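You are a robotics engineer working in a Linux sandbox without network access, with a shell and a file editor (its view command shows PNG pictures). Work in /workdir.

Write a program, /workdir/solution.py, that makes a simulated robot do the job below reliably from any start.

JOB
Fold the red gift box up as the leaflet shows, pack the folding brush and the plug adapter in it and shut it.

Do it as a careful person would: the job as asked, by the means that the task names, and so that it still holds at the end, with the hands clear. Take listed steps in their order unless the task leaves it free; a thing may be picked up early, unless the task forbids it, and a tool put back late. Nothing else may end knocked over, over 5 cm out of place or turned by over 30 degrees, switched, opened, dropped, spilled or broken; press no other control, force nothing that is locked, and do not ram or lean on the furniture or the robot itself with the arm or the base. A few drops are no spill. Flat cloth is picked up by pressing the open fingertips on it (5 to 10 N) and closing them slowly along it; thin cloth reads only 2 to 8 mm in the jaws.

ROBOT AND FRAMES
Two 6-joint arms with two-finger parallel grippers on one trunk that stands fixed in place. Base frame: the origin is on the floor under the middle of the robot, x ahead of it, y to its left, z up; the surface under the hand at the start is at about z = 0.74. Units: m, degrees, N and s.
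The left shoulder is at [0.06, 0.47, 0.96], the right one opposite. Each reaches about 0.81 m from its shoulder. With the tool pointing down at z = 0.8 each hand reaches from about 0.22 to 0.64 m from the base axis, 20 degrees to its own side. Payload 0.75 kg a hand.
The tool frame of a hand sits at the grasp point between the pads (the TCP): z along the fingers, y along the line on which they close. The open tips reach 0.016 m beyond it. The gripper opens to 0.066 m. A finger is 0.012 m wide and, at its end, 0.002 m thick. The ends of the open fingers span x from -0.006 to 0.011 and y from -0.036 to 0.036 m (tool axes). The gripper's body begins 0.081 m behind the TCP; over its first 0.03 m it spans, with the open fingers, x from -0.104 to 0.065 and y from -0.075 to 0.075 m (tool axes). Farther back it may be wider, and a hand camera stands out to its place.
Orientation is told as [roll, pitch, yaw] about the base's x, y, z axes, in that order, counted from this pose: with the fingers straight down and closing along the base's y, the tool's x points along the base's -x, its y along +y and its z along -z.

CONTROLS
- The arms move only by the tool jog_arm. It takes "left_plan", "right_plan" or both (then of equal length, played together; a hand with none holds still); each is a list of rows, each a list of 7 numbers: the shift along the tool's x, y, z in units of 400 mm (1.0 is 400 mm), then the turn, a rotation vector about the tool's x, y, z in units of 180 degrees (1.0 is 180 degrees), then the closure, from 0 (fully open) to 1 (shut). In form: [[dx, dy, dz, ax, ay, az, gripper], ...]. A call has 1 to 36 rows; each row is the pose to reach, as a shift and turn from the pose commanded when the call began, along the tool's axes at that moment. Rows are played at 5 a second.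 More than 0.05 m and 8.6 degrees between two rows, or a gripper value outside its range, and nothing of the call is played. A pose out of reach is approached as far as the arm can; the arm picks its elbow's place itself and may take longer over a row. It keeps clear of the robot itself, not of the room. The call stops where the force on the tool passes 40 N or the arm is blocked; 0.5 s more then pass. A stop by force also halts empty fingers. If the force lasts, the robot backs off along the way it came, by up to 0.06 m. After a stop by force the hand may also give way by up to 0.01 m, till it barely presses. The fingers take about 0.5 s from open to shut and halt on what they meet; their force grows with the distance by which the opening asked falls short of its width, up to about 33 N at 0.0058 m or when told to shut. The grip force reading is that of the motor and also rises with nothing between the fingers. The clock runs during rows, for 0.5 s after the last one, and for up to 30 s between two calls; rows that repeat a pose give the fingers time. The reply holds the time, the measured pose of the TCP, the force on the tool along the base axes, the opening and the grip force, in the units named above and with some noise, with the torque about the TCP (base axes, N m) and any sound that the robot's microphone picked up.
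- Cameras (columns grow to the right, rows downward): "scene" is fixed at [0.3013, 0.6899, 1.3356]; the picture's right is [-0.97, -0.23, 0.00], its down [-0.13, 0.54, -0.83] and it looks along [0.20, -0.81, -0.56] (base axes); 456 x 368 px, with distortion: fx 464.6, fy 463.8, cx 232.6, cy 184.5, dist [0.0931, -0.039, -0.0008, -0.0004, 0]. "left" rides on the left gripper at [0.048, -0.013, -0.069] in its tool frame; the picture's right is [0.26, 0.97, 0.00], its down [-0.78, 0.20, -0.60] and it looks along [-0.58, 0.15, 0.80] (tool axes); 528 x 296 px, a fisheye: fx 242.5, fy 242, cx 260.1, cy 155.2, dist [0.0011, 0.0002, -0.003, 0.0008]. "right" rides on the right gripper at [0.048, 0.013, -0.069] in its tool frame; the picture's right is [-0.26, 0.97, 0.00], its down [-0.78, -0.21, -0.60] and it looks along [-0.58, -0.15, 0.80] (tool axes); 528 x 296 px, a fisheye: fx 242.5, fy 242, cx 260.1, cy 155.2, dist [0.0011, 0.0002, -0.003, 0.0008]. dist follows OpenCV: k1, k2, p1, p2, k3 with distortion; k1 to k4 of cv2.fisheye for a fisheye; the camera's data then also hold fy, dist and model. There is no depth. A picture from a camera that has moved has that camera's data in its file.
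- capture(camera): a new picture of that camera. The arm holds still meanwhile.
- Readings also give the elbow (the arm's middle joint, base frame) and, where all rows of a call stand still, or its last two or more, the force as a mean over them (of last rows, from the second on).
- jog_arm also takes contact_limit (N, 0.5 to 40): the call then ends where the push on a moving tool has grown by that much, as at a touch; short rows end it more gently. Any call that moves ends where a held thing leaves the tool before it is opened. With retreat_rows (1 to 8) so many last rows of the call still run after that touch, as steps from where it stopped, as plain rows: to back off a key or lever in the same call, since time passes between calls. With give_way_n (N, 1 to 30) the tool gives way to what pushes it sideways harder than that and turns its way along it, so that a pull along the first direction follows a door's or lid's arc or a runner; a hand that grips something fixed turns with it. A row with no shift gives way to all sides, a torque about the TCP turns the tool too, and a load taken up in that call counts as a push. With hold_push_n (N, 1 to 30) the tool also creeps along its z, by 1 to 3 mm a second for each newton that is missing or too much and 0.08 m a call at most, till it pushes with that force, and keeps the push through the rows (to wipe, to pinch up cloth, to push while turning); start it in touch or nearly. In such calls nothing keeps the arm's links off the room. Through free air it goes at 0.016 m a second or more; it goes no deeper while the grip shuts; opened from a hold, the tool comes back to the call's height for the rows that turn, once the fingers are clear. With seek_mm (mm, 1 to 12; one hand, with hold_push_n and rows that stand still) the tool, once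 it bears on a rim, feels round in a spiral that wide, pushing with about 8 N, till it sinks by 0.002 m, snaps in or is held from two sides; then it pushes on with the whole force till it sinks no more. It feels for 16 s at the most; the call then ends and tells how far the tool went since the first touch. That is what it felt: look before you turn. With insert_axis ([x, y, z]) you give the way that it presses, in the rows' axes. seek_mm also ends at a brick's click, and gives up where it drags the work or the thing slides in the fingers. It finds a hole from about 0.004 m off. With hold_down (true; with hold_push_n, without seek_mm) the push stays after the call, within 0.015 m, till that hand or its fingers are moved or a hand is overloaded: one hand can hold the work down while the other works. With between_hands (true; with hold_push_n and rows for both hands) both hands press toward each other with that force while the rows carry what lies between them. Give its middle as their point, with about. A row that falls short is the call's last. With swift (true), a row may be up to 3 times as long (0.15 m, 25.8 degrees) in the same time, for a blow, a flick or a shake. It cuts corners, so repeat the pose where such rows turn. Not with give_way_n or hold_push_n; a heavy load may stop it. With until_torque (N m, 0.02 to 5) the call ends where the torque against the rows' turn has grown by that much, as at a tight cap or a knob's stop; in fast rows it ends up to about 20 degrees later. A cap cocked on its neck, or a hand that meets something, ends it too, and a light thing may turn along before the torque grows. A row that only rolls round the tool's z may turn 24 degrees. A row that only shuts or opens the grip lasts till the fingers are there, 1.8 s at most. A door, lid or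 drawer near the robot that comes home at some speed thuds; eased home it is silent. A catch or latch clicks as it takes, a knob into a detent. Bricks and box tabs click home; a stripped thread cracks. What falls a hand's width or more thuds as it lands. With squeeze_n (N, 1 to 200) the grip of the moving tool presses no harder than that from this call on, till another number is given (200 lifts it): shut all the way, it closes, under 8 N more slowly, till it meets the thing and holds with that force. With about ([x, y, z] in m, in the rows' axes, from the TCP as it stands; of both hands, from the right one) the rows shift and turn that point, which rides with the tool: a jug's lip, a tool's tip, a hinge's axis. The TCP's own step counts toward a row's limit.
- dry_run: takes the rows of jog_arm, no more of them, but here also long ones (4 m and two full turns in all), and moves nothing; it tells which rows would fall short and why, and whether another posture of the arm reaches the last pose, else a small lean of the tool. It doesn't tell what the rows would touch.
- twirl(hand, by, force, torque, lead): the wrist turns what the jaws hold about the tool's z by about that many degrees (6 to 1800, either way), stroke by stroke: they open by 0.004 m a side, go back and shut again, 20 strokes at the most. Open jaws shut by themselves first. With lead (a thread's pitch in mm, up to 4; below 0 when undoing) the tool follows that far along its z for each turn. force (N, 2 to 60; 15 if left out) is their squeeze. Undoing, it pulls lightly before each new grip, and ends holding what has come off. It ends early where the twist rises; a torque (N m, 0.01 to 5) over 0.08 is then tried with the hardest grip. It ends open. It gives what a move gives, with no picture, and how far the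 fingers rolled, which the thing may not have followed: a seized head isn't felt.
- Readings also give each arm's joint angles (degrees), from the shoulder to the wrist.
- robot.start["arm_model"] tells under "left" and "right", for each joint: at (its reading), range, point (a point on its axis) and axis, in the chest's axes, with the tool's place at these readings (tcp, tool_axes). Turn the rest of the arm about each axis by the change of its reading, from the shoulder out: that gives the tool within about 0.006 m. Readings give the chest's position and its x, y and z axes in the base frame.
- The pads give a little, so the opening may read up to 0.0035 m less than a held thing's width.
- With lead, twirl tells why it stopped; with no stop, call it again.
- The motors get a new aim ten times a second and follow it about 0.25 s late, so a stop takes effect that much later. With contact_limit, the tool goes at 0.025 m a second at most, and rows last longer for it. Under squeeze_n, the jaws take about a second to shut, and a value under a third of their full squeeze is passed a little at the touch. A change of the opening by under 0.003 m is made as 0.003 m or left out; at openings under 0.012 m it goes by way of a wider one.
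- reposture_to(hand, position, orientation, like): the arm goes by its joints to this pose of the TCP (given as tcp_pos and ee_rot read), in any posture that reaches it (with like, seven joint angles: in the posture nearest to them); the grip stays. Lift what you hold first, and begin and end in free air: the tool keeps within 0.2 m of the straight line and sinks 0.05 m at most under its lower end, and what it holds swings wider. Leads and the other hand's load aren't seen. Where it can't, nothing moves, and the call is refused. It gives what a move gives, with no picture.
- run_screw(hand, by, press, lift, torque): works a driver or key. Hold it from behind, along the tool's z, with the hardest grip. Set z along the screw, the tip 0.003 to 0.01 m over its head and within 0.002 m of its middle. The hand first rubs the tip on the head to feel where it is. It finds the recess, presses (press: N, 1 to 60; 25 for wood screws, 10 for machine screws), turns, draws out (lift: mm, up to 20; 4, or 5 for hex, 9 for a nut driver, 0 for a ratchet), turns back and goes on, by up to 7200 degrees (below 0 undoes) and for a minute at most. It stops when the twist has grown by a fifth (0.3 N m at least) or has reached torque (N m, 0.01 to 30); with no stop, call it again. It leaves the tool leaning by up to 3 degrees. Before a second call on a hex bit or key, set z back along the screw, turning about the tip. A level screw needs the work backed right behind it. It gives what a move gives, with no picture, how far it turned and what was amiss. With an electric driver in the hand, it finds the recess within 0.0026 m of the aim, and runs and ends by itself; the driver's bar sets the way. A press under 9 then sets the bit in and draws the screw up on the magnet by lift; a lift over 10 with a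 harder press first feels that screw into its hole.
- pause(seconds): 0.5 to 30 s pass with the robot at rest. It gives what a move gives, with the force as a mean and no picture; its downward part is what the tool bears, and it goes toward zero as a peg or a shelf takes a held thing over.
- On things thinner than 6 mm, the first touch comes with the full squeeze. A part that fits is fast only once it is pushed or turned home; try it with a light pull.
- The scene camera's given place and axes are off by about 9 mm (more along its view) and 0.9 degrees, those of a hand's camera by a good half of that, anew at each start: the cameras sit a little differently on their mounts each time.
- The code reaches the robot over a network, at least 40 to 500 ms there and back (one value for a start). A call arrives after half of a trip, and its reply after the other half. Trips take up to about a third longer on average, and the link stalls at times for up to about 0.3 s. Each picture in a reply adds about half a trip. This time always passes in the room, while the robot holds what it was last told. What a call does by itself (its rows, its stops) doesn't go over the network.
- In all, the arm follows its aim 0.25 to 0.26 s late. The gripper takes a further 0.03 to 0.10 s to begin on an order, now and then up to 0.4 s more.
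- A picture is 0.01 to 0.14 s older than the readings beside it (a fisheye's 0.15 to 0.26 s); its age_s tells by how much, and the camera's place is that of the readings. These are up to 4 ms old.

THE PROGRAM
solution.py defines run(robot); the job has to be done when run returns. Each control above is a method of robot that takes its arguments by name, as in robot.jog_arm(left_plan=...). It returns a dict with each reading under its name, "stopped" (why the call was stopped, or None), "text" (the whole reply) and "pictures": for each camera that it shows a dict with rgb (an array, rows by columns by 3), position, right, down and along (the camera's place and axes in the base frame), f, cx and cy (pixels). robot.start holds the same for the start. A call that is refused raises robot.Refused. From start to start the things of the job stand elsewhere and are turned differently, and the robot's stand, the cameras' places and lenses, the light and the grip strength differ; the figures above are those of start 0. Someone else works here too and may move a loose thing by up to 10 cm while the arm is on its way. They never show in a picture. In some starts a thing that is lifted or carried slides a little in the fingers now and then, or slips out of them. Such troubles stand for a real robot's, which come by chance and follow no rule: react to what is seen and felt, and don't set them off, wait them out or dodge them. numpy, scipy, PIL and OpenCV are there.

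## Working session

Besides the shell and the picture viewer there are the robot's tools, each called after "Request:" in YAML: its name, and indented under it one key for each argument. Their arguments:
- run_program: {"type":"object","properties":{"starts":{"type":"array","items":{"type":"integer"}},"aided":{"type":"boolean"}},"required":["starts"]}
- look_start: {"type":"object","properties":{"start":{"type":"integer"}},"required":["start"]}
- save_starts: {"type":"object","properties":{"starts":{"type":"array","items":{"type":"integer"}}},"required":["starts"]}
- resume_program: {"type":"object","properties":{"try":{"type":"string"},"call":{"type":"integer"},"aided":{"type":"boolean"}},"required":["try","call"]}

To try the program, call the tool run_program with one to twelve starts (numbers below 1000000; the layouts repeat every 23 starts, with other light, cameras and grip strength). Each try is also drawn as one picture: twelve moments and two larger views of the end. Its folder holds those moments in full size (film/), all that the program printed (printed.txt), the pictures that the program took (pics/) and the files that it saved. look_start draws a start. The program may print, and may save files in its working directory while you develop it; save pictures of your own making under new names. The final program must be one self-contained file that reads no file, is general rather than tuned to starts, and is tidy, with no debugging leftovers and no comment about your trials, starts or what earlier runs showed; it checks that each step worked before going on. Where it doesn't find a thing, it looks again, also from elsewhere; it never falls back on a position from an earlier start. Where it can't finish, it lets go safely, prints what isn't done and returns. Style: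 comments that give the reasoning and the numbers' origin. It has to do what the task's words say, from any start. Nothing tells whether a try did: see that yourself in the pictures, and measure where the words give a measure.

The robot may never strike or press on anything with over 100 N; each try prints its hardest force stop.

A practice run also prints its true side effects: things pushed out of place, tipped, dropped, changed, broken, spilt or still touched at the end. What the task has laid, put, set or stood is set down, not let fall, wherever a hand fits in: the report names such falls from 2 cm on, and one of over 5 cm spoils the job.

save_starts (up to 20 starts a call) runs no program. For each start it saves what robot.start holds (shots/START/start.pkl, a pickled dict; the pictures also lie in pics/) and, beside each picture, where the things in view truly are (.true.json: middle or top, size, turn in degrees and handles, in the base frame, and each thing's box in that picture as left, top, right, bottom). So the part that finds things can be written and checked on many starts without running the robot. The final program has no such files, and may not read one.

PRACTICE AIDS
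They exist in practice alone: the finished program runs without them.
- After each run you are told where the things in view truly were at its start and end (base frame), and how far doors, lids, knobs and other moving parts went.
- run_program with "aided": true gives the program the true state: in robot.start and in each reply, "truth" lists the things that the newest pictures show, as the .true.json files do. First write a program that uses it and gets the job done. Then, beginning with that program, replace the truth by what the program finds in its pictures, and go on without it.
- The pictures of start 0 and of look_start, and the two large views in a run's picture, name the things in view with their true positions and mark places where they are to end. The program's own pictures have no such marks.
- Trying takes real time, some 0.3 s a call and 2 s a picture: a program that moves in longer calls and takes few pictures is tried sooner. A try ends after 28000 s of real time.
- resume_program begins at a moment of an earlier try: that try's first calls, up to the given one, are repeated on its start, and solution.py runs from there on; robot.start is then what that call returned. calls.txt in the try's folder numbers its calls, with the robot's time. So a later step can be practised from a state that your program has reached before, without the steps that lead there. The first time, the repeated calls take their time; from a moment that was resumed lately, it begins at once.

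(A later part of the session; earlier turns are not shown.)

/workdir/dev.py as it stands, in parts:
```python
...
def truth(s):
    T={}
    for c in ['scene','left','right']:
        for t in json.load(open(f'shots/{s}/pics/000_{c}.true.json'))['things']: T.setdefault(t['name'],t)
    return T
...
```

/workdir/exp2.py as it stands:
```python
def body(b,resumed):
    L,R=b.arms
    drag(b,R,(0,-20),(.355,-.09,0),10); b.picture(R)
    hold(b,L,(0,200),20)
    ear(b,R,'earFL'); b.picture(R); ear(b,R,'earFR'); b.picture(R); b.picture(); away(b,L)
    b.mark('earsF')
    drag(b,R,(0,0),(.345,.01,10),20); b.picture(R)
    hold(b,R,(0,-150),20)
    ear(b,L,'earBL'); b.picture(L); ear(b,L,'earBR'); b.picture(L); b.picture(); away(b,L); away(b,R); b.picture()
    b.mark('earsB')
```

```bash
cd /workdir; cat src/x_1box.py src/x_2ops.py; cat devrun.py explib.py exp2.py mk.sh devlib.py | head -500
```

```text
CARD=3.0
def _panels():
    def both(half): return half+[(-x,y) for x,y in half[::-1]]
    P={'base':(None,None,None,both([(91.5,-66.5),(91.5,66.5)])),
       'front':('base',(0,-66.5),(-1,0),both([(92,-123.5),(92,-66.5)])),
       'rim':('front',(0,-123.5),(-1,0),both([(88.8,-130.5),(89,-123.5)])),
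       'inner':('rim',(0,-130.5),(-1,0),both([(33,-187),(34.5,-190),(65,-190),(66.5,-187),(86.5,-187),(88.8,-130.5)])),
       'back':('base',(0,66.5),(1,0),both([(92,66.5),(92,123.8)])),
       'lid':('back',(0,123.8),(1,0),both([(88,123.8),(88,246.6)])),
       'flap':('lid',(0,246.6),(1,0),both([(82,246.6),(70.5,295)]))}
    ear=[(94.5,63.2),(146.5,63.2),(146.5,104.3),(137,122.5),(94.5,122.5)]
    wing=[(87,128.3),(96,130),(107,137),(117,148),(127,163),(137,182),(137,221.5),(87,239.8)]
    for n,k in (('R',1),('L',-1)):
        P['side'+n]=('base',(91.5*k,0),(0,-k),[(k*x,y) for x,y in ((91.5,-63.2),(148.5,-63.2),(148.5,63.2),(91.5,63.2))])
        P['earF'+n]=('side'+n,(0,-63.2),(-1,0),[(k*x,-y) for x,y in ear])
        P['earB'+n]=('side'+n,(0,63.2),(1,0),[(k*x,y) for x,y in ear])
        P['wing'+n]=('lid',(87*k,0),(0,-k),[(k*x,y) for x,y in wing])
    return P
PANELS=_panels()
def _rims():
    out={}
    for name,(_,_,_,poly) in PANELS.items():
        poly=np.array(poly,float); pts=[];dirs=[];mid=[]
        for a,b in zip(poly,np.roll(poly,-1,0)):
            n=int(np.ceil(np.linalg.norm(b-a)/5))
            for k in range(2*n): pts.append(a+(b-a)*k/(2*n)); dirs.append(unit(b-a)); mid.append(k%2==1 and n>1)
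        out[name]=(np.array(pts)/1000,np.c_[dirs,np.zeros(len(dirs))],np.array(mid))
    return out
RIMS=_rims()
class Box:
    def __init__(s,x,y,yaw):
        s.v=dict(x=x,y=y,yaw=yaw,**{n:0. for n in PANELS if n!='base'})
    def copy(s,**k):
        b=Box(0,0,0); b.v=dict(s.v,**k); return b
    @property
    def F(s): return pose(rotation([0,0,np.radians(s.v['yaw'])]),[s.v['x'],s.v['y'],TABLE])
    def frames(s):
        out={'base':s.F}
        for n,(parent,at,axis,_) in PANELS.items():
            if parent:
                R=rotation(np.r_[axis,0]*np.radians(s.v[n])); c=np.r_[at,CARD/2]/1000
                out[n]=out[parent]@pose(R,c-R@c)
        return out
    def mask(s,pic,C,k=1):
        H,W=pic['rgb'].shape[:2]; m=np.zeros((H*k,W*k),np.uint8); Ci=inv(C); fr=s.frames()
        for n,(P,_,_) in RIMS.items():
            for z in (0,CARD/2,CARD):
                Q=apply(Ci@fr[n],np.c_[P[::2],np.full(len(P[::2]),z/1000)])
                if Q[:,2].max()>0: cv2.fillPoly(m,[np.round(((np.clip(project(pic,Q),-900,1500)+.5)*k-.5)*16).astype(np.int32)],1,shift=4)
        return m
    def outline(s,pic,C):
        """rim points that lie on the box's outline in this picture: panel, place, outward normal (px)"""
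        k=3; m=s.mask(pic,C,k); H,W=pic['rgb'].shape[:2]; Ci=inv(C); fr=s.frames(); out=[]
        for n,(P,D,mid) in RIMS.items():
            P=np.vstack([np.c_[P[mid],np.full(mid.sum(),z)] for z in (0,CARD/1000)]); D=np.vstack([D[mid]]*2)
            uv=project(pic,apply(Ci@fr[n],P)); t=project(pic,apply(Ci@fr[n],P+D*1e-3))-uv
            N=np.c_[t[:,1],-t[:,0]]/(np.linalg.norm(t,axis=1)[:,None]+1e-9)
            ok=(uv>4).all(1)&(uv<[W-5,H-5]).all(1)&(apply(Ci@fr[n],P)[:,2]>0.01)
            def inside(d):
                q=np.clip(np.round((uv+N*d+.5)*k-.5).astype(int),0,[W*k-1,H*k-1]); return m[q[:,1],q[:,0]]>0
            a=~(inside(.6)|inside(3)|inside(5)); b=~(inside(-.6)|inside(-3)|inside(-5)); ok&=a!=b
            if ok.any(): out.append((n,P[ok],uv[ok],(N*np.where(a,1,-1)[:,None])[ok]))
        return out
def colours(pic):
    if 'red' not in pic:
        f=cv2.GaussianBlur(pic['rgb'].astype(np.float32),(0,0),0.7)
        pic['red']=(f[...,0]-np.maximum(f[...,1],f[...,2]))/(f[...,0]+25); pic['lum']=f[...,1:].mean(2)
        pic['dark']=0.33*np.percentile(pic['lum'],92)
    return pic['red'],pic['lum']
def match(box,pic,C,reach):
    """for each outline point the nearest step from red card to a bright background, along its normal"""
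    red,lum=colours(pic); out=[]; k=np.arange(-reach-3,reach+3.1,.5); d=k[6:-6]
    for n,P,uv,N in box.outline(pic,C):
        Q=uv[:,None]+N[:,None]*k[None,:,None]; v=sample(red,Q); l=sample(lum,Q)
        g=(v[:,4:-8]-v[:,8:-4])*((l[:,12:]>pic['dark'])&(v[:,12:]<0.2)&(v[:,:-12]>0.25))
        i=np.arange(len(g)); j=np.clip(np.argmax(g*(1-.4*np.abs(d)/reach),1),1,len(d)-2); a,b,c=g[i,j-1],g[i,j],g[i,j+1]
        ok=(b>0.12)&(b>=a)&(b>=c); off=d[j]+np.clip(.25*(a-c)/(a-2*b+c-1e-9),-.25,.25)
        if ok.any(): out.append((n,P[ok],(uv+N*off[:,None])[ok],N[ok]))
    return out
def misses(box,pic,C,found,fr=None):
    fr=fr or box.frames(); Ci=inv(C)
    return np.concatenate([((project(pic,apply(Ci@fr[n],P))-uv)*N).sum(1) for n,P,uv,N in found]+[np.zeros(0)])
def fit_camera(box,pic,C,reaches=(40,25,12,6,3,2)):
    """camera pose that lays the model on the picture, with the square root of its information"""
    fr=box.frames()
    for reach in reaches:
        found=match(box,pic,C,reach)
        if sum(len(f[1]) for f in found)<30: return None
        r=least_squares(lambda x:np.r_[misses(box,pic,C@twist(x),found,fr),x*[10,10,10,30,30,30]],np.zeros(6),loss='cauchy',f_scale=max(reach/4,.5),max_nfev=8)
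        C=C@twist(r.x)
    e=np.abs(r.fun[:-6])
    return C,r.jac.T@r.jac,int((e<1).sum()),float(np.median(e))
def top_view(pic,C,res=0.004,z=TABLE+0.003):
    U,V=np.meshgrid(np.arange(0,0.9,res),np.arange(-0.7,0.7,res),indexing='ij')
    P=apply(inv(C),np.stack([U,V,np.full_like(U,z)],-1)); uv=project(pic,P); H,W=pic['rgb'].shape[:2]
    return uv,(P[...,2]>0.02)&(uv>0).all(-1)&(uv<[W-1,H-1]).all(-1)
def find_blank(views):
    res=0.004; vote=0
    for pic,C in views:
        red,lum=colours(pic); uv,ok=top_view(pic,C,res); r=sample(red,uv); l=sample(lum,uv)
        vote=vote+ok*np.where(r>0.3,1.,np.where(l>pic['dark'],-1.,0.))
    vote=np.clip(vote,-1,1).astype(np.float32); best=(-1e9,)
    for yaw in range(-180,180,3):
        t=np.zeros((161,161),np.uint8); R=rotation([0,0,np.radians(yaw)])[:2,:2]
        for P,_,_ in RIMS.values(): cv2.fillPoly(t,[np.round((P@R.T/res+80)[:,::-1]*16).astype(np.int32)],1,shift=4)
        s=cv2.filter2D(vote,-1,t.astype(np.float32),borderType=cv2.BORDER_CONSTANT); i,j=np.unravel_index(s.argmax(),s.shape)
        best=max(best,(s[i,j]/t.sum(),i*res,j*res-0.7,float(yaw)))
    return Box(*best[1:]),best[0]
def draw(box,pic,C,k=2):
    im=cv2.resize(pic['rgb'],None,fx=k,fy=k,interpolation=cv2.INTER_CUBIC); fr=box.frames()
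    for n,(P,_,_) in RIMS.items():
        Q=apply(inv(C)@fr[n],np.c_[P,np.full(len(P),CARD/2000)])
        cv2.polylines(im,[np.round(((np.clip(project(pic,Q),-900,1500)+.5)*k-.5)*16).astype(np.int32)],True,(0,255,0),1,cv2.LINE_AA,4)
    return im
def hinge(box,name):
    """frame on the parent's top face at the crease: x out across it, y along it, z up"""
    parent,at,axis,_=PANELS[name]; a=np.r_[axis,0]
    return box.frames()[parent]@pose(np.array([np.cross(Z,a),-a,Z]).T,mm(*at,CARD))
def straddle(H,roll=0,gap=66,lean=0,spin=1,at=(0,0,0)):
    """the fingers close across the crease; the inner one's tip is at `at`, the hand rolls inward about it"""
    corner=3 if abs(lean)<1 else 3-6*np.sign(lean*spin)
    return H@move(*at)@turn(1,-np.asarray(roll,float))@turn(0,lean)@turn(2,-90*spin)@DOWN@move(-corner,spin*np.asarray(gap)/2,-16)

# dev helpers that are prepended to experiments
import pickle,os,sys,traceback,time
np.set_printoptions(linewidth=200,suppress=True,precision=1)
NAMES={'lid':'lid','lid flap':'flap','back wall':'back','left lid wing':'wingL','right lid wing':'wingR','left front ear':'earFL','right front ear':'earFR','left back ear':'earBL','right back ear':'earBR','left side':'sideL','right side':'sideR','front wall':'front','wall top':'rim','inner wall':'inner'}
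PIV={'lid':(0,123.8),'flap':(0,246.6),'back':(0,66.5),'wingL':(-87,185.5),'wingR':(87,185.5),'earFL':(-120.7,-63.2),'earFR':(120.7,-63.2),'earBL':(-120.7,63.2),'earBR':(120.7,63.2),'sideL':(-91.5,0),'sideR':(91.5,0),'front':(0,-66.5),'rim':(0,-123.5),'inner':(0,-130.5)}
def truth_box(things,old=None):
    T={t['name'].replace('red gift box ',''):t for t in things}
    B=old.copy() if old else Box(0,0,0); parts={NAMES[k]:t for k,t in T.items() if k in NAMES}
    for n,t in parts.items(): B.v[n]=t['now']
    t=T.get('red gift box')
    if t: B.v.update(x=t['centre'][0],y=t['centre'][1],yaw=t['yaw'])
    if 'inside' in T: B.v['yaw']=T['inside']['yaw']
    if old and abs(wrap(B.v['yaw']-old.v['yaw']))>135: B.v['yaw']=wrap(B.v['yaw']+180)
    def known(n): return n=='base' or (n in parts and known(PANELS[n][0]))
    use=[n for n in parts if known(PANELS[n][0])]
    if use:
        x0=np.array([B.v['x'],B.v['y'],B.v['yaw']])
        def res(x):
            fr=B.copy(x=x[0],y=x[1],yaw=x[2]).frames()
            return np.r_[np.concatenate([(apply(fr[n],mm(*PIV[n],1.5))-parts[n]['pivot'])[:2]*1000 for n in use]),(x-x0)*([1000,1000,1] if t else [1,1,.01])]
        x=least_squares(res,x0).x; B.v.update(x=x[0],y=x[1],yaw=x[2])
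    B.seen=set(parts); B.lift=(t['centre'][2]-.7415,t.get('tilt')) if t else None
    return B
def brief(B):
    return '(%.4f %.4f %.1f) '%(B.v['x'],B.v['y'],B.v['yaw'])+' '.join('%s%s%.0f'%(n,'=' if n in getattr(B,'seen',PANELS) else '~',B.v[n]) for n in PANELS if n!='base' and abs(B.v[n])>1.5)+(' UP%.0f,%s'%(B.lift[0]*1000,B.lift[1]) if getattr(B,'lift',None) and (B.lift[0]>.001 or B.lift[1]) else '')
class DevBody(Body):
    def __init__(s,robot):
        super().__init__(robot); s.calls=0; s.log=[]; s.things=robot.start.get('truth',[]); s._tb=None; s._old=None; s.mem={}
    def call(s,control,**k):
        r=super().call(control,**k); s.calls+=1
        if 'truth' in r: s.things=r['truth']; s._old=s._tb or s._old; s._tb=None
        s.log.append(dict(control=control,r={k:v for k,v in r.items() if k!='pictures'},aim=[a.aim for a in s.arms],q=[a.q for a in s.arms]))
        for l in r['text'].split('\n'):
            if any(w in l for w in('sound','heard','click','thud')): print('   ',s.calls,'SOUND',l)
        return r
    def picture(s,arm=None):
        p=super().picture(arm); s.log[-1]['pic']={k:(v.hand if k=='arm' and v else v) for k,v in p.items()}; return p
    @property
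    def true(s):
        if s._tb is None: s._tb=truth_box(s.things,s._old)
        return s._tb
    def tell(s,a,tag=''):
        F=inv(s.true.F); T=F@a.now; D=F@a.goal
        print(s.calls,tag,a.hand[0],'tip',apply(T,mm(0,0,16))*1000,'off',(T[:3,3]-D[:3,3])*1000,'%.1f'%apart(T,D)[1],'F',F[:3,:3]@a.force,'gap %.1f'%a.gap,brief(s.true))
    def mark(s,name):
        rb,lg=s.robot,s.log; s.robot=None; s.log=[]
        pickle.dump(s,open('ck_%s_%d.pkl'%(name,s.calls),'wb')); s.robot,s.log=rb,lg; print('MARK',name,s.calls)
def run(robot):
    if robot.start['time_s']>0.5: b=pickle.load(open('/workdir/resume.pkl','rb')); b.robot=robot
    else: b=DevBody(robot)
    try: body(b,robot.start['time_s']>0.5)
    except Exception: traceback.print_exc(file=sys.stdout)
    finally: pickle.dump(b.log,open('log.pkl','wb'))
def ready(b,s):
    C=pickle.load(open('/workdir/cal6.pkl','rb'))
    for a in b.arms: a.err=C[s,a.hand]; b.sync(a,a.q)
    L,R=b.arms
    b.swing(L,L.ik(pose(p=[.33,.33,1.0])@turn(2,-40)@DOWN))
def reach(b,a,T,gap=None):
    G=a.goal
    if G[2,3]<.86: b.go(a,move(0,0,1000*(.87-G[2,3]))@G)
    U=move(0,0,max(0,1000*(.87-T[2,3])))@T
    b.swing(a,a.ik(U),gap=gap); b.sync(a,a.aim); b.go(a,T,hold=1)
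def best(a,f,**cands):
    import itertools
    out=[]
    for v in itertools.product(*cands.values()):
        k=dict(zip(cands,v)); out.append((float(a.slack(a.ik(f(**k)))),k))
    out.sort(key=lambda x:-x[0]); print('best',out[:3]); return out[0][1]
def shut(b,a,T,push,n=10):
    for i in range(6):
        g=a.gap; b.go(a,T,push=push,gap=0,hold=4,squeeze_n=n)
        if abs(a.gap-g)<1.5 or a.gap<4: break
def ratchet(b,a,name,along,goal,leans=(0,),L=57,top=50):
    k=best(a,lambda **k:straddle(hinge(b.true,name),np.linspace(-3,top,8),at=(-4,along,0),**k),spin=(1,-1),lean=leans)
    H=hinge(b.true,name); m=min(8,(66-L)/2); W=L+2*m
    def P(roll,gap,out=0,up=0): return straddle(H,roll,gap,at=(out,along,up),**k)
    reach(b,a,P(-2.6,W,-m,25),W)
    b.go(a,P(-2.6,W,-m,0),step=.008); b.go(a,P(-2.6,W,-m,0),push=10,hold=1); b.tell(a,'press')
    for stroke in range(4):
        r=-2.6 if stroke==0 else 0
        shut(b,a,P(r,(L-3,L-10,20,10)[stroke],1.5),10); b.tell(a,'grip'); g=a.gap
        rel=90 if g<10 else 2.6 if stroke==0 else np.degrees(np.arccos(min(1,(g+3)/L)))
        t1=min(top,goal-rel); done=goal-rel<=top or g<10
        b.go(a,*[P(t,g,1.5 if g>10 else -1.5,0 if g>10 else 4) for t in np.linspace(0,t1,10)],push=8 if g>10 else 2,hold=25); b.tell(a,'rolled')
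        if done: break
        b.go(a,P(t1,66,1.5),push=8,gap=66,hold=3)
        b.go(a,*[P(t,66,0) for t in np.linspace(t1,0,10)],push=8); b.tell(a,'back')
    t2=max(0,0.6*(rel+t1)-90)
    b.go(a,*[P(t,g,-1.5,4) for t in np.linspace(t1,t2,8)])
    b.go(a,P(t2,40,-12,4),gap=40,hold=6,squeeze_n=200); b.go(a,P(t2,40,-12,70)); b.tell(a,'off')
def pinch(box,name,at,spin=1,lean=0,z=(1,0)):
    """pinch panel at flat point at (mm; tips there), fingers pointing along flat direction z"""
    R=np.array([np.cross(Z*spin,np.r_[z,0]),Z*spin,np.r_[z,0]]).T
    return box.frames()[name]@move(*at,1.5)@pose(R)@turn(1,lean)@move(-3,0,-16)
def ear(b,a,name,goal=150,r=38,depth=13):
    B=b.true; side=PANELS[name][0]; sx=1 if side=='sideR' else -1; sy=1 if 'B' in name else -1
    def P(e,spin,s=88): return pinch(B.copy(**{side:s,name:e}),name,(sx*(146.5-depth),sy*(63.2+r)),spin,z=(-sx,0))
    e0=B.v[name]
    k=best(a,lambda spin:np.array([P(e,spin) for e in np.linspace(e0,goal,10)]),spin=(1,-1))
    T=P(e0,**k); T[:3,3]+=apply(P(e0,s=B.v[side],**k),mm(3,0,16))-apply(T,mm(3,0,16))
    reach(b,a,move(0,0,25)@T,26); b.go(a,T,step=.008); b.tell(a,'around')
    shut(b,a,T,0,8); b.tell(a,'pinched')
    b.go(a,P(e0,**k),step=.005,push=1); b.tell(a,'up')
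    for e1,e2 in((e0,60),(60,110),(110,goal)):
        b.go(a,*[P(e,**k) for e in np.linspace(e1,e2,8)],push=1,hold=25*(e2==goal)); b.tell(a,'turned')
    b.go(a,*[P(e,**k) for e in np.linspace(goal,90,8)],push=1); b.tell(a,'back')
    b.go(a,P(90,**k),gap=20,hold=4,squeeze_n=200); b.go(a,move(0,0,35)@a.goal); b.tell(a,'off')
def poke(a,p,tilt=0,az=None,spin=0):
    """both fingertips at p, the hand leaning back towards its shoulder"""
    if az is None: d=np.asarray(p)-a.shoulder; az=np.degrees(np.arctan2(d[1],d[0]))
    corner=3 if tilt==0 else 9 if spin==0 else -3
    return pose(p=p)@turn(2,az)@turn(1,-tilt)@DOWN@turn(2,spin)@move(-corner,0,-16)
def hold(b,a,at,tilt=25,gap=40,push=6):
    T=poke(a,apply(b.true.F,mm(*at,3)),tilt)
    reach(b,a,move(0,0,15)@T,gap); b.go(a,T,step=.008); b.go(a,T,push=push,hold=1); b.tell(a,'hold')
def away(b,a):
    b.go(a,move(0,0,max(0,(.9-a.goal[2,3])*1000))@a.goal); s=np.sign(a.shoulder[1])
    b.swing(a,a.ik(pose(p=[.33,.33*s,1.0])@turn(2,-40*s)@DOWN))
< truncated lines 243-262 >
...orkdir'); sys.dont_write_bytecode=True
shutil.copy('/workdir/devlib.py','devlib_used.py')
import devlib
def run(robot): devlib.run(robot)
F
import cv2
import numpy as np
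from scipy.optimize import least_squares
from scipy.spatial.transform import Rotation

# ---------------------------------------------------------------- geometry
# Poses are 4x4 matrices in metres; most helpers also take stacks of them.

X, Y, Z = np.eye(3)
TABLE = 0.74


def mm(*values):
    return np.array(values, float) / 1000


def unit(v):
    return np.asarray(v, float) / np.linalg.norm(v, axis=-1, keepdims=True)


def pose(R=np.eye(3), p=(0, 0, 0)):
    R, p = np.asarray(R, float), np.asarray(p, float)
    T = np.zeros(np.broadcast_shapes(R.shape[:-2], p.shape[:-1]) + (4, 4))
    T[..., :3, :3], T[..., :3, 3], T[..., 3, 3] = R, p, 1
    return T


def rotation(v):
    return cv2.Rodrigues(np.asarray(v, float))[0]


def rotvec(R):
    return Rotation.from_matrix(R).as_rotvec()


def about(axis, radians):
    """Turn about coordinate axis 0, 1 or 2."""
    c, s = np.cos(radians), np.sin(radians)
    i, j = (axis + 1) % 3, (axis + 2) % 3
    T = np.zeros(np.shape(c) + (4, 4))
    T[..., axis, axis] = T[..., 3, 3] = 1
    T[..., i, i], T[..., j, j], T[..., j, i], T[..., i, j] = c, c, s, -s
    return T


def turn(axis, degrees):
    return about(axis, np.radians(degrees))


def move(*millimetres):
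    return pose(p=np.stack(np.broadcast_arrays(*millimetres), -1) / 1000)


def twist(v):
    return pose(rotation(v[:3]), v[3:6])


def inv(T):
    Rt = np.swapaxes(T[..., :3, :3], -1, -2)
    return pose(Rt, -(Rt @ T[..., :3, 3:])[..., 0])


def apply(T, points):
    points = np.asarray(points, float)
    moved = points @ np.swapaxes(T[..., :3, :3], -1, -2)
    return moved + (T[..., None, :3, 3] if points.ndim > 1 else T[..., :3, 3])


def between(A, B, t):
    R = A[:3, :3] @ rotation(t * rotvec(A[:3, :3].T @ B[:3, :3]))
    return pose(R, A[:3, 3] + t * (B[:3, 3] - A[:3, 3]))


def apart(A, B):
    """Distance (m) and angle (degrees) between two poses."""
    cos = (np.sum(A[:3, :3] * B[:3, :3]) - 1) / 2
    return np.linalg.norm(B[:3, 3] - A[:3, 3]), np.degrees(np.arccos(np.clip(cos, -1, 1)))


def polyline(poses, step, degrees):
    """The poses, with straight pieces filled in between them."""
    out = [poses[0]]
    for A, B in zip(poses, poses[1:]):
        d, a = apart(A, B)
        n = int(max(1, np.ceil(d / step), np.ceil(a / degrees)))
        out += [between(A, B, k / n) for k in range(1, n + 1)]
    return np.array(out)


def wrap(degrees):
    return (degrees + 180) % 360 - 180


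def camera_pose(pic):
    u, _, vt = np.linalg.svd(np.array([pic["right"], pic["down"], pic["along"]], float).T)
    return pose(u @ vt, pic["position"])


def project(pic, points):
    """Pixels of points given in the camera's frame."""
    k = pic["dist"]
    x, y, z = np.moveaxis(np.asarray(points, float), -1, 0)
    if pic["model"] == "fisheye":
        r = np.hypot(x, y) + 1e-12
        t = np.minimum(np.arctan2(r, z), 1.7)
        d = t * np.polyval([k[3], k[2], k[1], k[0], 1], t * t) / r
        u, v = x * d, y * d
    else:
        x, y = x / np.maximum(z, 1e-3), y / np.maximum(z, 1e-3)
        r2 = np.minimum(x * x + y * y, 1.5)
        d = np.polyval([k[4], k[1], k[0], 1], r2)
        u = x * d + 2 * k[2] * x * y + k[3] * (r2 + 2 * x * x)
        v = y * d + k[2] * (r2 + 2 * y * y) + 2 * k[3] * x * y
    return np.stack([pic["f"] * u + pic["cx"], pic["fy"] * v + pic["cy"]], -1)


def sample(image, uv):
    uv = uv.astype(np.float32)
    return cv2.remap(image, uv[..., 0], uv[..., 1], cv2.INTER_LINEAR, borderMode=cv2.BORDER_REPLICATE)


# -------------------------------------------------------------------- arms

class Trouble(Exception):
    """A step did not go as planned."""


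DOWN = turn(1, 180)
LINKS = 0.3059, 0.3, 0.2          # upper arm, forearm, wrist to TCP (arm_model)
KINK = np.radians(11.31)          # the upper arm's bend: its angle less the shoulder's reading
LIMITS = np.radians([[-175, -92.7, -9.3, -175, -105, -175], [175, 81.3, 166.7, 175, 126, 175]])
STIFFNESS = np.degrees([0.9, 4.6, 4.0, 0.6, 0.65, 0.18])  # N m / rad, from pressing on the table
JOINTS = [0, 1, 3, 4, 5, 6]       # of the seven readings; the third never moves


class Arm:
    """Kinematics and servo model of one arm.

    `err` holds what the readings don't know: the base's turn and shift (6), the joints'
    zero errors (6) and the camera's mount (6). Poses that include it are called true.
    """

    def __init__(self, hand, start):
        self.hand = hand
        self.mirror = np.array([-1, 1, 1, -1, 1, -1]) if hand == "left" else np.ones(6)
        self.kink = np.array([0, KINK, -KINK, 0, 0, 0])
        self.shoulder = np.add(start["arm_model"][hand]["point"][1], start["chest position"])
        self.err = np.zeros(18)
        self.update(start)
        self.mount = inv(self.read) @ camera_pose(start["pictures"][hand])
        self.command = self.read      # the pose last commanded
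        self.aim = self.q             # the joints that command is to give
        self.sense = np.zeros(6)      # the way each joint last moved
        self.closure = 0.0

    def update(self, reply):
        R = Rotation.from_euler("xyz", reply[self.hand + "_ee_rot"], degrees=True).as_matrix()
        self.read = pose(R, reply[self.hand + "_tcp_pos"]) @ DOWN
        q = np.radians(reply[self.hand + "_joint angles"])[JOINTS] * self.mirror + self.kink
        self.q = self.refine(q, self.read)
        self.gap = 1000 * reply[self.hand + "_finger_gap"]
        self.force = np.array(reply.get(self.hand + "_mean force", reply[self.hand + "_force"]))

    def chain(self, q, err):
        """Frames after each joint, and the tool's."""
        q = np.asarray(q) + err[6:12]
        T, frames = pose(p=self.shoulder) @ twist(err), []
        for i, (axis, length) in enumerate(zip((2, 1, 1, 2, 1, 2), (0, 0, LINKS[0], LINKS[1], 0, 0))):
            T = T @ pose(p=length * Z) @ about(axis, q[..., i])
            frames.append(T)
        return frames + [T @ pose(p=LINKS[2] * Z)]

    def fk(self, q, err=None):
        return self.chain(q, self.err if err is None else err)[-1]

    def nominal(self, q):
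        return self.fk(q, np.zeros(18))

    def axes(self, q):
        """Origins and axes of the joints, and the tool's pose."""
        frames = self.chain(q, np.zeros(18))
        axes = [T[:3, k] for T, k in zip(frames, (2, 1, 1, 2, 1, 2))]
        return np.array(frames)[:6, :3, 3], np.array(axes), frames[-1]

    def refine(self, q, read):
        """The joint readings are rounded to 0.1 degrees; the pose reading is finer."""
        at, axes, T = self.axes(q)
        J = np.vstack([np.cross(axes, T[:3, 3] - at).T, 0.1 * axes.T])
        e = np.r_[read[:3, 3] - T[:3, 3], 0.1 * rotvec(read[:3, :3] @ T[:3, :3].T)]
        return q + np.linalg.solve(J.T @ J + 1e-4 * np.eye(6), J.T @ e)

    def ik(self, T):
        """Joints for true poses, elbow up and wrist not flipped; NaN where out of reach."""
        T = inv(pose(p=self.shoulder) @ twist(self.err)) @ T
        x, y, z = np.moveaxis(T[..., :3, 3] - LINKS[2] * T[..., :3, 2], -1, 0)
        a, b = LINKS[:2]
        cos = (x * x + y * y + z * z - a * a - b * b) / (2 * a * b)
        bend = np.arccos(np.where(np.abs(cos) < 1, cos, np.nan))
        waist = np.arctan2(y, x)
        lift = np.arctan2(np.hypot(x, y), z) - np.arctan2(b * np.sin(bend), a + b * np.cos(bend))
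        M = about(1, -lift - bend) @ about(2, -waist) @ T
        wrist = [np.arctan2(M[..., 1, 2], M[..., 0, 2]), np.arccos(np.clip(M[..., 2, 2], -1, 1)),
                 np.arctan2(M[..., 2, 1], -M[..., 2, 0])]
        return np.stack([waist, lift, bend] + wrist, -1) - self.err[6:12]

    def slack(self, q):
        """Degrees left along a joint path (last but one axis) to a limit or a singular posture."""
        room = np.degrees(np.minimum(q - LIMITS[0], LIMITS[1] - q))
        room[..., 1] *= 2         # a degree at the shoulder is worth more than one at the wrist
        room[..., 2] = np.minimum(room[..., 2], np.degrees(q[..., 2]) - 15)
        room[..., 4] = np.minimum(room[..., 4], np.degrees(q[..., 4]) - 8)
        jump = np.abs(np.diff(q, axis=-2)).max((-1, -2), initial=0) > 2.2
        return np.where(jump, -99, np.nan_to_num(room, nan=-99).min((-1, -2)))

    @property
    def now(self):
        return self.fk(self.q)

    @property
    def goal(self):
        return self.fk(self.aim)

    def camera(self, q, err=None):
        err = self.err if err is None else err
        return self.fk(q, err) @ self.mount @ twist(err[12:])

    def lead(self, q, push):
        """The command that brings the soft joints to q and has them push with that force (N).

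        Each joint sags under the links' weight and trails its command by a friction band;
        masses and bands were fitted to free moves.
        """
        at, axes, T = self.axes(q)
        weight = np.zeros(6)
        for mass, centre, n in ((0.8, (at[1] + at[2]) / 2, 2), (0.75, (at[2] + at[4]) / 2, 4),
                                (0.75, apply(T, mm(-15, 0, -120)), 6), (0.1, apply(T, mm(0, 0, -148)), 5)):
            weight[:n] += np.sum(axes[:n] * np.cross(centre - at[:n], -9.81 * mass * Z), 1)
        sag = np.radians([0, 0.158, 0.18, 0.65, 0.45, 0]) * weight
        band = np.radians([0.26, 0.13 + 0.08 * abs(weight[1]), 0.45, 0.12, 0.09, 0.22])
        self.sense = np.clip(self.sense + (q - self.aim) / np.radians(0.08), -1, 1)
        self.aim = q
        return q - sag + self.sense * band + np.cross(axes, T[:3, 3] - at) @ push / STIFFNESS


def closure_for(gap):
    return float(np.clip(1 - gap / 66, 0, 1))


class Body:
    """Plays paths of true poses on the robot and takes pictures."""

    def __init__(self, robot):
        self.robot = robot
        self.arms = [Arm(hand, robot.start) for hand in ("left", "right")]
        self.reply = robot.start

    def call(self, control, **arguments):
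        try:
            reply = getattr(self.robot, control)(**arguments)
        except self.robot.Refused as refusal:
            raise Trouble(f"{control} was refused: {refusal}")
        if "left_tcp_pos" in reply:
            self.reply = reply
            for arm in self.arms:
                arm.update(reply)
        return reply

    def sync(self, arm, q):
        """Go to joints q close by. Rows are relative to the last command; this makes it known exactly."""
        q = arm.lead(q, np.zeros(3))
        T = arm.nominal(q)
        like = np.zeros(7)
        like[JOINTS] = np.degrees((q - arm.kink) * arm.mirror)
        angles = Rotation.from_matrix((T @ DOWN)[:3, :3]).as_euler("xyz", degrees=True)
        self.call("reposture_to", hand=arm.hand, position=T[:3, 3].tolist(), orientation=angles.tolist(),
                  like=like.tolist())
        arm.command = T

    def play(self, arm, joints, gap=None, push=0.0, hold=0, **options):
        """Follow a joint path. gap (mm) and push (N, down or a vector) may change evenly: (from, to)."""
        n = len(joints)
        gaps = 66 * (1 - arm.closure) if gap is None else gap
        gaps = np.linspace(*gaps, n + 1)[1:] if isinstance(gaps, tuple) else np.broadcast_to(gaps, n)
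        push = -push * Z if np.isscalar(push) else push
        rows = [(arm.command, None)]
        for q, width in zip(joints, gaps):
            steps = polyline([rows[-1][0], arm.nominal(arm.lead(q, push))], 0.048, 8.3)
            rows += [(T, closure_for(width)) for T in steps[1:]]
        rows = rows[1:] + rows[-1:] * hold
        for i in range(0, len(rows), 36):
            plan = []
            for T, closure in rows[i:i + 36]:
                D = inv(arm.command) @ T
                plan.append(np.r_[D[:3, 3] / 0.4, rotvec(D[:3, :3]) / np.pi, closure].tolist())
            reply = self.call("jog_arm", **{arm.hand + "_plan": plan}, **options)
            arm.command, arm.closure = T, closure
            if reply["stopped"] or "out of reach" in reply["text"]:
                arm.command, arm.aim = arm.read, arm.q
                raise Trouble(f"the {arm.hand} arm was stopped: {reply['stopped']}")

    def go(self, arm, *poses, step=0.015, degrees=5, **how):
        """Follow straight pieces through true poses."""
        joints = arm.ik(polyline([arm.goal, *poses], step, degrees))
        if arm.slack(joints) < -4:
            raise Trouble(f"the {arm.hand} arm cannot follow its path")
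        self.play(arm, joints[1:], **how)

    def swing(self, arm, q, **how):
        """Go to q along a straight line in joint space."""
        dense = np.linspace(arm.aim, q, int(np.abs(q - arm.aim).max() / 0.015) + 2)
        poses, keep = arm.fk(dense), [0]
        for i in range(1, len(dense)):
            d, a = apart(poses[keep[-1]], poses[i])
            if d > 0.03 or a > 6.5:
                keep.append(i)
        self.play(arm, np.vstack([dense[keep[1:]], q]), **how)

    def wait(self, seconds):
        self.call("pause", seconds=seconds)

    def picture(self, arm=None):
        name = arm.hand if arm else "scene"
        pic = dict(self.call("capture", camera=name)["pictures"][name], arm=arm)
        if arm:
            pic.update(q=arm.refine(arm.q, camera_pose(pic) @ inv(arm.mount)), gap=arm.gap)
        return pic
CARD=3.0
def _panels():
    def both(half): return half+[(-x,y) for x,y in half[::-1]]
    P={'base':(None,None,None,both([(91.5,-66.5),(91.5,66.5)])),
       'front':('base',(0,-66.5),(-1,0),both([(92,-123.5),(92,-66.5)])),
       'rim':('front',(0,-123.5),(-1,0),both([(88.8,-130.5),(89,-123.5)])),
       'inner':('rim',(0,-130.5),(-1,0),both([(33,-187),(34.5,-190),(65,-190),(66.5,-187),(86.5,-187),(88.8,-130.5)])),
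       'back':('base',(0,66.5),(1,0),both([(92,66.5),(92,123.8)])),
       'lid':('back',(0,123.8),(1,0),both([(88,123.8),(88,246.6)])),
       'flap':('lid',(0,246.6),(1,0),both([(82,246.6),(70.5,295)]))}
    ear=[(94.5,63.2),(146.5,63.2),(146.5,104.3),(137,122.5),(94.5,122.5)]
    wing=[(87,128.3),(96,130),(107,137),(117,148),(127,163),(137,182),(137,221.5),(87,239.8)]
    for n,k in (('R',1),('L',-1)):
        P['side'+n]=('base',(91.5*k,0),(0,-k),[(k*x,y) for x,y in ((91.5,-63.2),(148.5,-63.2),(148.5,63.2),(91.5,63.2))])
        P['earF'+n]=('side'+n,(0,-63.2),(-1,0),[(k*x,-y) for x,y in ear])
        P['earB'+n]=('side'+n,(0,63.2),(1,0),[(k*x,y) for x,y in ear])
        P['wing'+n]=('lid',(87*k,0),(0,-k),[(k*x,y) for x,y in wing])
    return P
PANELS=_panels()
def _rims():
    out={}
    for name,(_,_,_,poly) in PANELS.items():
        poly=np.array(poly,float); pts=[];dirs=[];mid=[]
        for a,b in zip(poly,np.roll(poly,-1,0)):
            n=int(np.ceil(np.linalg.norm(b-a)/5))
            for k in range(2*n): pts.append(a+(b-a)*k/(2*n)); dirs.append(unit(b-a)); mid.append(k%2==1 and n>1)
        out[name]=(np.array(pts)/1000,np.c_[dirs,np.zeros(len(dirs))],np.array(mid))
    return out
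RIMS=_rims()
class Box:
```

```bash
cd /workdir; sed -n '/^def drag/,$p' explib.py; cat exp2.py mk.sh mont.py; tail -30 runs/020_start8/printed.txt; ls runs/020_start8 runs/020_start8/film; cat lib.py dev.py | head -90
```

```text
def drag(b,a,at,goal,tilt=0,az=None):
    B=b.true; T0=poke(a,apply(B.F,mm(*at,3)),tilt,az); G=inv(B.F)@T0
    reach(b,a,move(0,0,15)@T0,66); b.go(a,T0,step=.008); b.go(a,T0,push=6,hold=1)
    T1=B.copy(x=goal[0],y=goal[1],yaw=goal[2]).F@G
    b.go(a,T1,push=unit(T1[:3,3]-T0[:3,3])*3-6*Z,step=.012,degrees=3); b.tell(a,'dragged'); b.go(a,move(0,0,20)@T1)
def body(b,resumed):
    L,R=b.arms
    drag(b,R,(0,-20),(.355,-.09,0),10); b.picture(R)
    hold(b,L,(0,200),20)
    ear(b,R,'earFL'); b.picture(R); ear(b,R,'earFR'); b.picture(R); b.picture(); away(b,L)
    b.mark('earsF')
    drag(b,R,(0,0),(.345,.01,10),20); b.picture(R)
    hold(b,R,(0,-150),20)
    ear(b,L,'earBL'); b.picture(L); ear(b,L,'earBR'); b.picture(L); b.picture(); away(b,L); away(b,R); b.picture()
    b.mark('earsB')
cat src/geo.py src/arm.py $(ls src/x_*.py 2>/dev/null) devrun.py "$@" > devlib.py
python3 -c "import ast;ast.parse(open('devlib.py').read())"
cat > solution.py <<'F'
import sys,shutil
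sys.path.insert(0,'/workdir'); sys.dont_write_bytecode=True
shutil.copy('/workdir/devlib.py','devlib_used.py')
import devlib
def run(robot): devlib.run(robot)
F
import sys
from PIL import Image, ImageDraw
def mont(files,out,cols=2,scale=1.5):
    ims=[Image.open(f).convert('RGB') for f in files]
    w=int(max(i.width for i in ims)*scale); h=int(max(i.height for i in ims)*scale)
    W=Image.new('RGB',(w*cols,h*((len(ims)+cols-1)//cols)))
    d=ImageDraw.Draw(W)
    for j,(im,f) in enumerate(zip(ims,files)):
        W.paste(im.resize((int(im.width*scale),int(im.height*scale)),Image.LANCZOS),((j%cols)*w,(j//cols)*h))
        d.text(((j%cols)*w+3,(j//cols)*h+3),f.split('/')[-1],fill=(0,255,255))
    W.save(out)
if __name__=='__main__':
    mont(sys.argv[3:],'v/a.png',int(sys.argv[1]),float(sys.argv[2]))
114 off r tip [ 60.  -64.3  80. ] off [ 1.6 -1.3  0.3] 0.3 F [-0.9 -0.6 -3.8] gap 19.7 (0.3562 -0.0927 1.0) sideR=70 earFR=88 sideL~76 earFL=88
MARK earsF 118
125 dragged r tip [ 5.8 70.1  7.2] off [ 1.2 -3.   1.2] 0.6 F [ -4.6 -12.7  11.6] gap 66.0 (0.3430 -0.0557 -1.1) sideR=69 earFR=88 sideL=76 earFL=87
133 hold r tip [   7.4 -142.6    6.5] off [0.4 1.2 0.4] 0.4 F [1.3 0.7 7.4] gap 40.1 (0.3416 -0.0557 -1.2) sideR=69 earFR=88 sideL=76 earFL=87
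best [(20.08123392856901, {'spin': -1}), (0.8445680937450122, {'spin': 1})]
137 around l tip [-104.3  103.8   42. ] off [-2.2 -0.5 -0.1] 0.5 F [ 0.7 -0.5  1.4] gap 25.9 (0.3417 -0.0557 -1.2) sideR=69 earFR=88 sideL=76 earFL=87
138 pinched l tip [-99.3 105.3  40.9] off [ 2.8  1.2 -1.3] 0.5 F [ 1.1 -1.   2. ] gap 3.6 (0.3417 -0.0557 -1.3) front=-3 sideR=69 earFR=88 sideL=80 earFL=87 UP1,1
139 up l tip [-93.2 105.   42.3] off [-0.1  0.7 -1.2] 0.3 F [-3.6  4.4  0.3] gap 2.6 (0.3416 -0.0557 -1.2) front=-2 sideR=69 earFR=88 sideL=87 earFL=87 UP0,1
140 turned l tip [-57.4  85.2  43.9] off [ 0.2  1.3 -0.8] 0.5 F [-4.4  6.6  1.2] gap 2.6 (0.3416 -0.0558 -1.2) sideR=69 earFR=88 sideL=88 earFL=87 earBL=59
141 turned l tip [-53.7  50.7  43.9] off [ 0.8  1.5 -0.9] 0.4 F [-3.2  8.   1.7] gap 2.6 (0.3416 -0.0558 -1.2) sideR=69 earFR=88 sideL=88 earFL=87 earBL=109
143 turned l tip [-72.1  28.8  43.5] off [ 0.4  1.1 -0.7] 0.3 F [-2.4  5.9  1.5] gap 2.6 (0.3417 -0.0558 -1.2) sideR=69 earFR=88 sideL=88 earFL=87 earBL=150
144 back l tip [-51.4  63.6  44.2] off [ 0.5  0.3 -0.7] 0.3 F [ 4.3 -7.7 -2.2] gap 2.6 (0.3416 -0.0558 -1.2) sideR=69 earFR=88 sideL=88 earFL=87 earBL=91
146 off l tip [-51.6  63.7  79.8] off [ 0.4  0.5 -0.1] 0.1 F [ 0.2  0.3 -3.7] gap 19.7 (0.3417 -0.0558 -1.2) sideR=69 earFR=88 sideL=77 earFL=87 earBL=88
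best [(-99.0, {'spin': 1}), (-99.0, {'spin': -1})]
152 around l tip [107.8 105.5  41.9] off [1.6 1.3 1.1] 0.2 F [ 1.5 -1.5  1.2] gap 25.7 (0.3417 -0.0557 -1.3) sideR=69 earFR=88 sideL~77 earFL=87 earBL~88
154 pinched l tip [106.3 105.6  40.8] off [ 0.2  1.5 -0. ] 0.2 F [ 2.2 -1.2  5.8] gap 4.8 (0.3417 -0.0557 -1.3) sideR=74 earFR=88 sideL~77 earFL=87 earBL~88
155 up l tip [ 94.  105.3  42.8] off [ 1.3  1.2 -0.6] 0.3 F [ 4.6 -3.2 -2.1] gap 2.6 (0.3416 -0.0556 -1.2) sideR=87 earFR=88 sideL~77 earFL=87 earBL=88
Traceback (most recent call last):
  File "/workdir/devlib.py", line 500, in run
    try: body(b,robot.start['time_s']>0.5)
         ~~~~^^^^^^^^^^^^^^^^^^^^^^^^^^^^^
  File "/workdir/devlib.py", line 582, in body
    ear(b,L,'earBL'); b.picture(L); ear(b,L,'earBR'); b.picture(L); b.picture(); away(b,L); away(b,R); b.picture()
                                    ~~~^^^^^^^^^^^^^
  File "/workdir/devlib.py", line 555, in ear
    b.go(a,*[P(e,**k) for e in np.linspace(e1,e2,8)],push=1,hold=25*(e2==goal)); b.tell(a,'turned')
    ~~~~^^^^^^^^^^^^^^^^^^^^^^^^^^^^^^^^^^^^^^^^^^^^^^^^^^^^^^^^^^^^^^^^^^^^^^^
  File "/workdir/devlib.py", line 305, in go
    raise Trouble(f"the {arm.hand} arm cannot follow its path")
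devlib.Trouble: the left arm cannot follow its path
runs/020_start8:
calls.txt
ck_earsF_118.pkl
devlib_used.py
film
film.png
log.pkl
pics
printed.txt
solution.py

runs/020_start8/film:
00_104s.png
01_116s.png
02_135s.png
03_155s.png
04_179s.png
05_199s.png
06_223s.png
07_250s.png
08_280s.png
09_297s.png
10_334s.png
11_368s.png
from dev import *
import time
for f in ['src/arm.py']+sorted(glob.glob('src/x_*.py')): exec(compile(open(f).read(),f,'exec'))
np.set_printoptions(linewidth=200,suppress=True,precision=2)
import sys,json,pickle,glob; sys.path.insert(0,'src')
from geo import *
from PIL import Image
def load_pic(f):
    p=json.load(open(f.replace('.png','.json'))); p['rgb']=np.array(Image.open(f).convert('RGB')); return p
def start(s): return pickle.load(open(f'shots/{s}/start.pkl','rb'))
def truth(s):
    T={}
    for c in ['scene','left','right']:
        for t in json.load(open(f'shots/{s}/pics/000_{c}.true.json'))['things']: T.setdefault(t['name'],t)
    return T
def box_true(T):
    b=T['red gift box']; a=np.radians(b['yaw']); c=np.array(b['centre']); c[2]=0.74
    if 'red gift box lid flap' in T:
        v=np.array(T['red gift box lid flap']['pivot'])-b['centre']; a=np.arctan2(-v[0],v[1])
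    return pose(rotation([0,0,a]),c)
def ortho(p,T,F,xr,yr,res,z=0):
    # picture resampled on plane z of frame F; rows = -x, cols = -y
    xs=np.arange(xr[1],xr[0],-res); ys=np.arange(yr[1],yr[0],-res)
    U,V=np.meshgrid(xs,ys,indexing='ij'); P=np.stack([U,V,np.full_like(U,z)],-1)
    uv=project(p,apply(inv(T)@F,P)).astype(np.float32)
    return cv2.remap(p['rgb'],uv[...,0],uv[...,1],cv2.INTER_CUBIC)
```

View /workdir/start0/pics/000_scene.png

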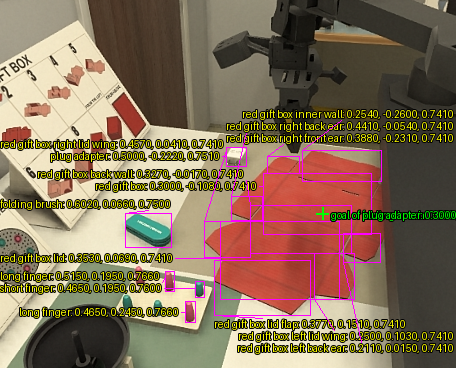

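```bash
cd /workdir; ls runs/020_start8/pics | grep png; python3 mont.py 2 1.5 runs/020_start8/film/06_223s.png runs/020_start8/film/08_280s.png runs/020_start8/film/09_297s.png runs/020_start8/film/11_368s.png; python3 -c "
from dev import *
for k,t in truth(8).items():
    if 'gift box ' not in k: print(k,{a:t[a] for a in t if a in('centre','size','yaw','top')})
"
```

```text
097_right.png
108_right.png
132_right.png
151_right.png
152_scene.png
164_right.png
186_left.png
red gift box {'centre': [0.355, -0.144, 0.741], 'size': [0.183, 0.133, 0.003], 'yaw': 2.0}
folding brush {'centre': [0.575, -0.019, 0.75], 'size': [0.096, 0.041, 0.02], 'yaw': 47.0}
plug adapter {'centre': [0.59, -0.214, 0.751], 'size': [0.038, 0.064, 0.022], 'yaw': -128.0}
short finger {'centre': [0.465, 0.195, 0.76], 'size': [0.014, 0.014, 0.033], 'yaw': -90.0}
```

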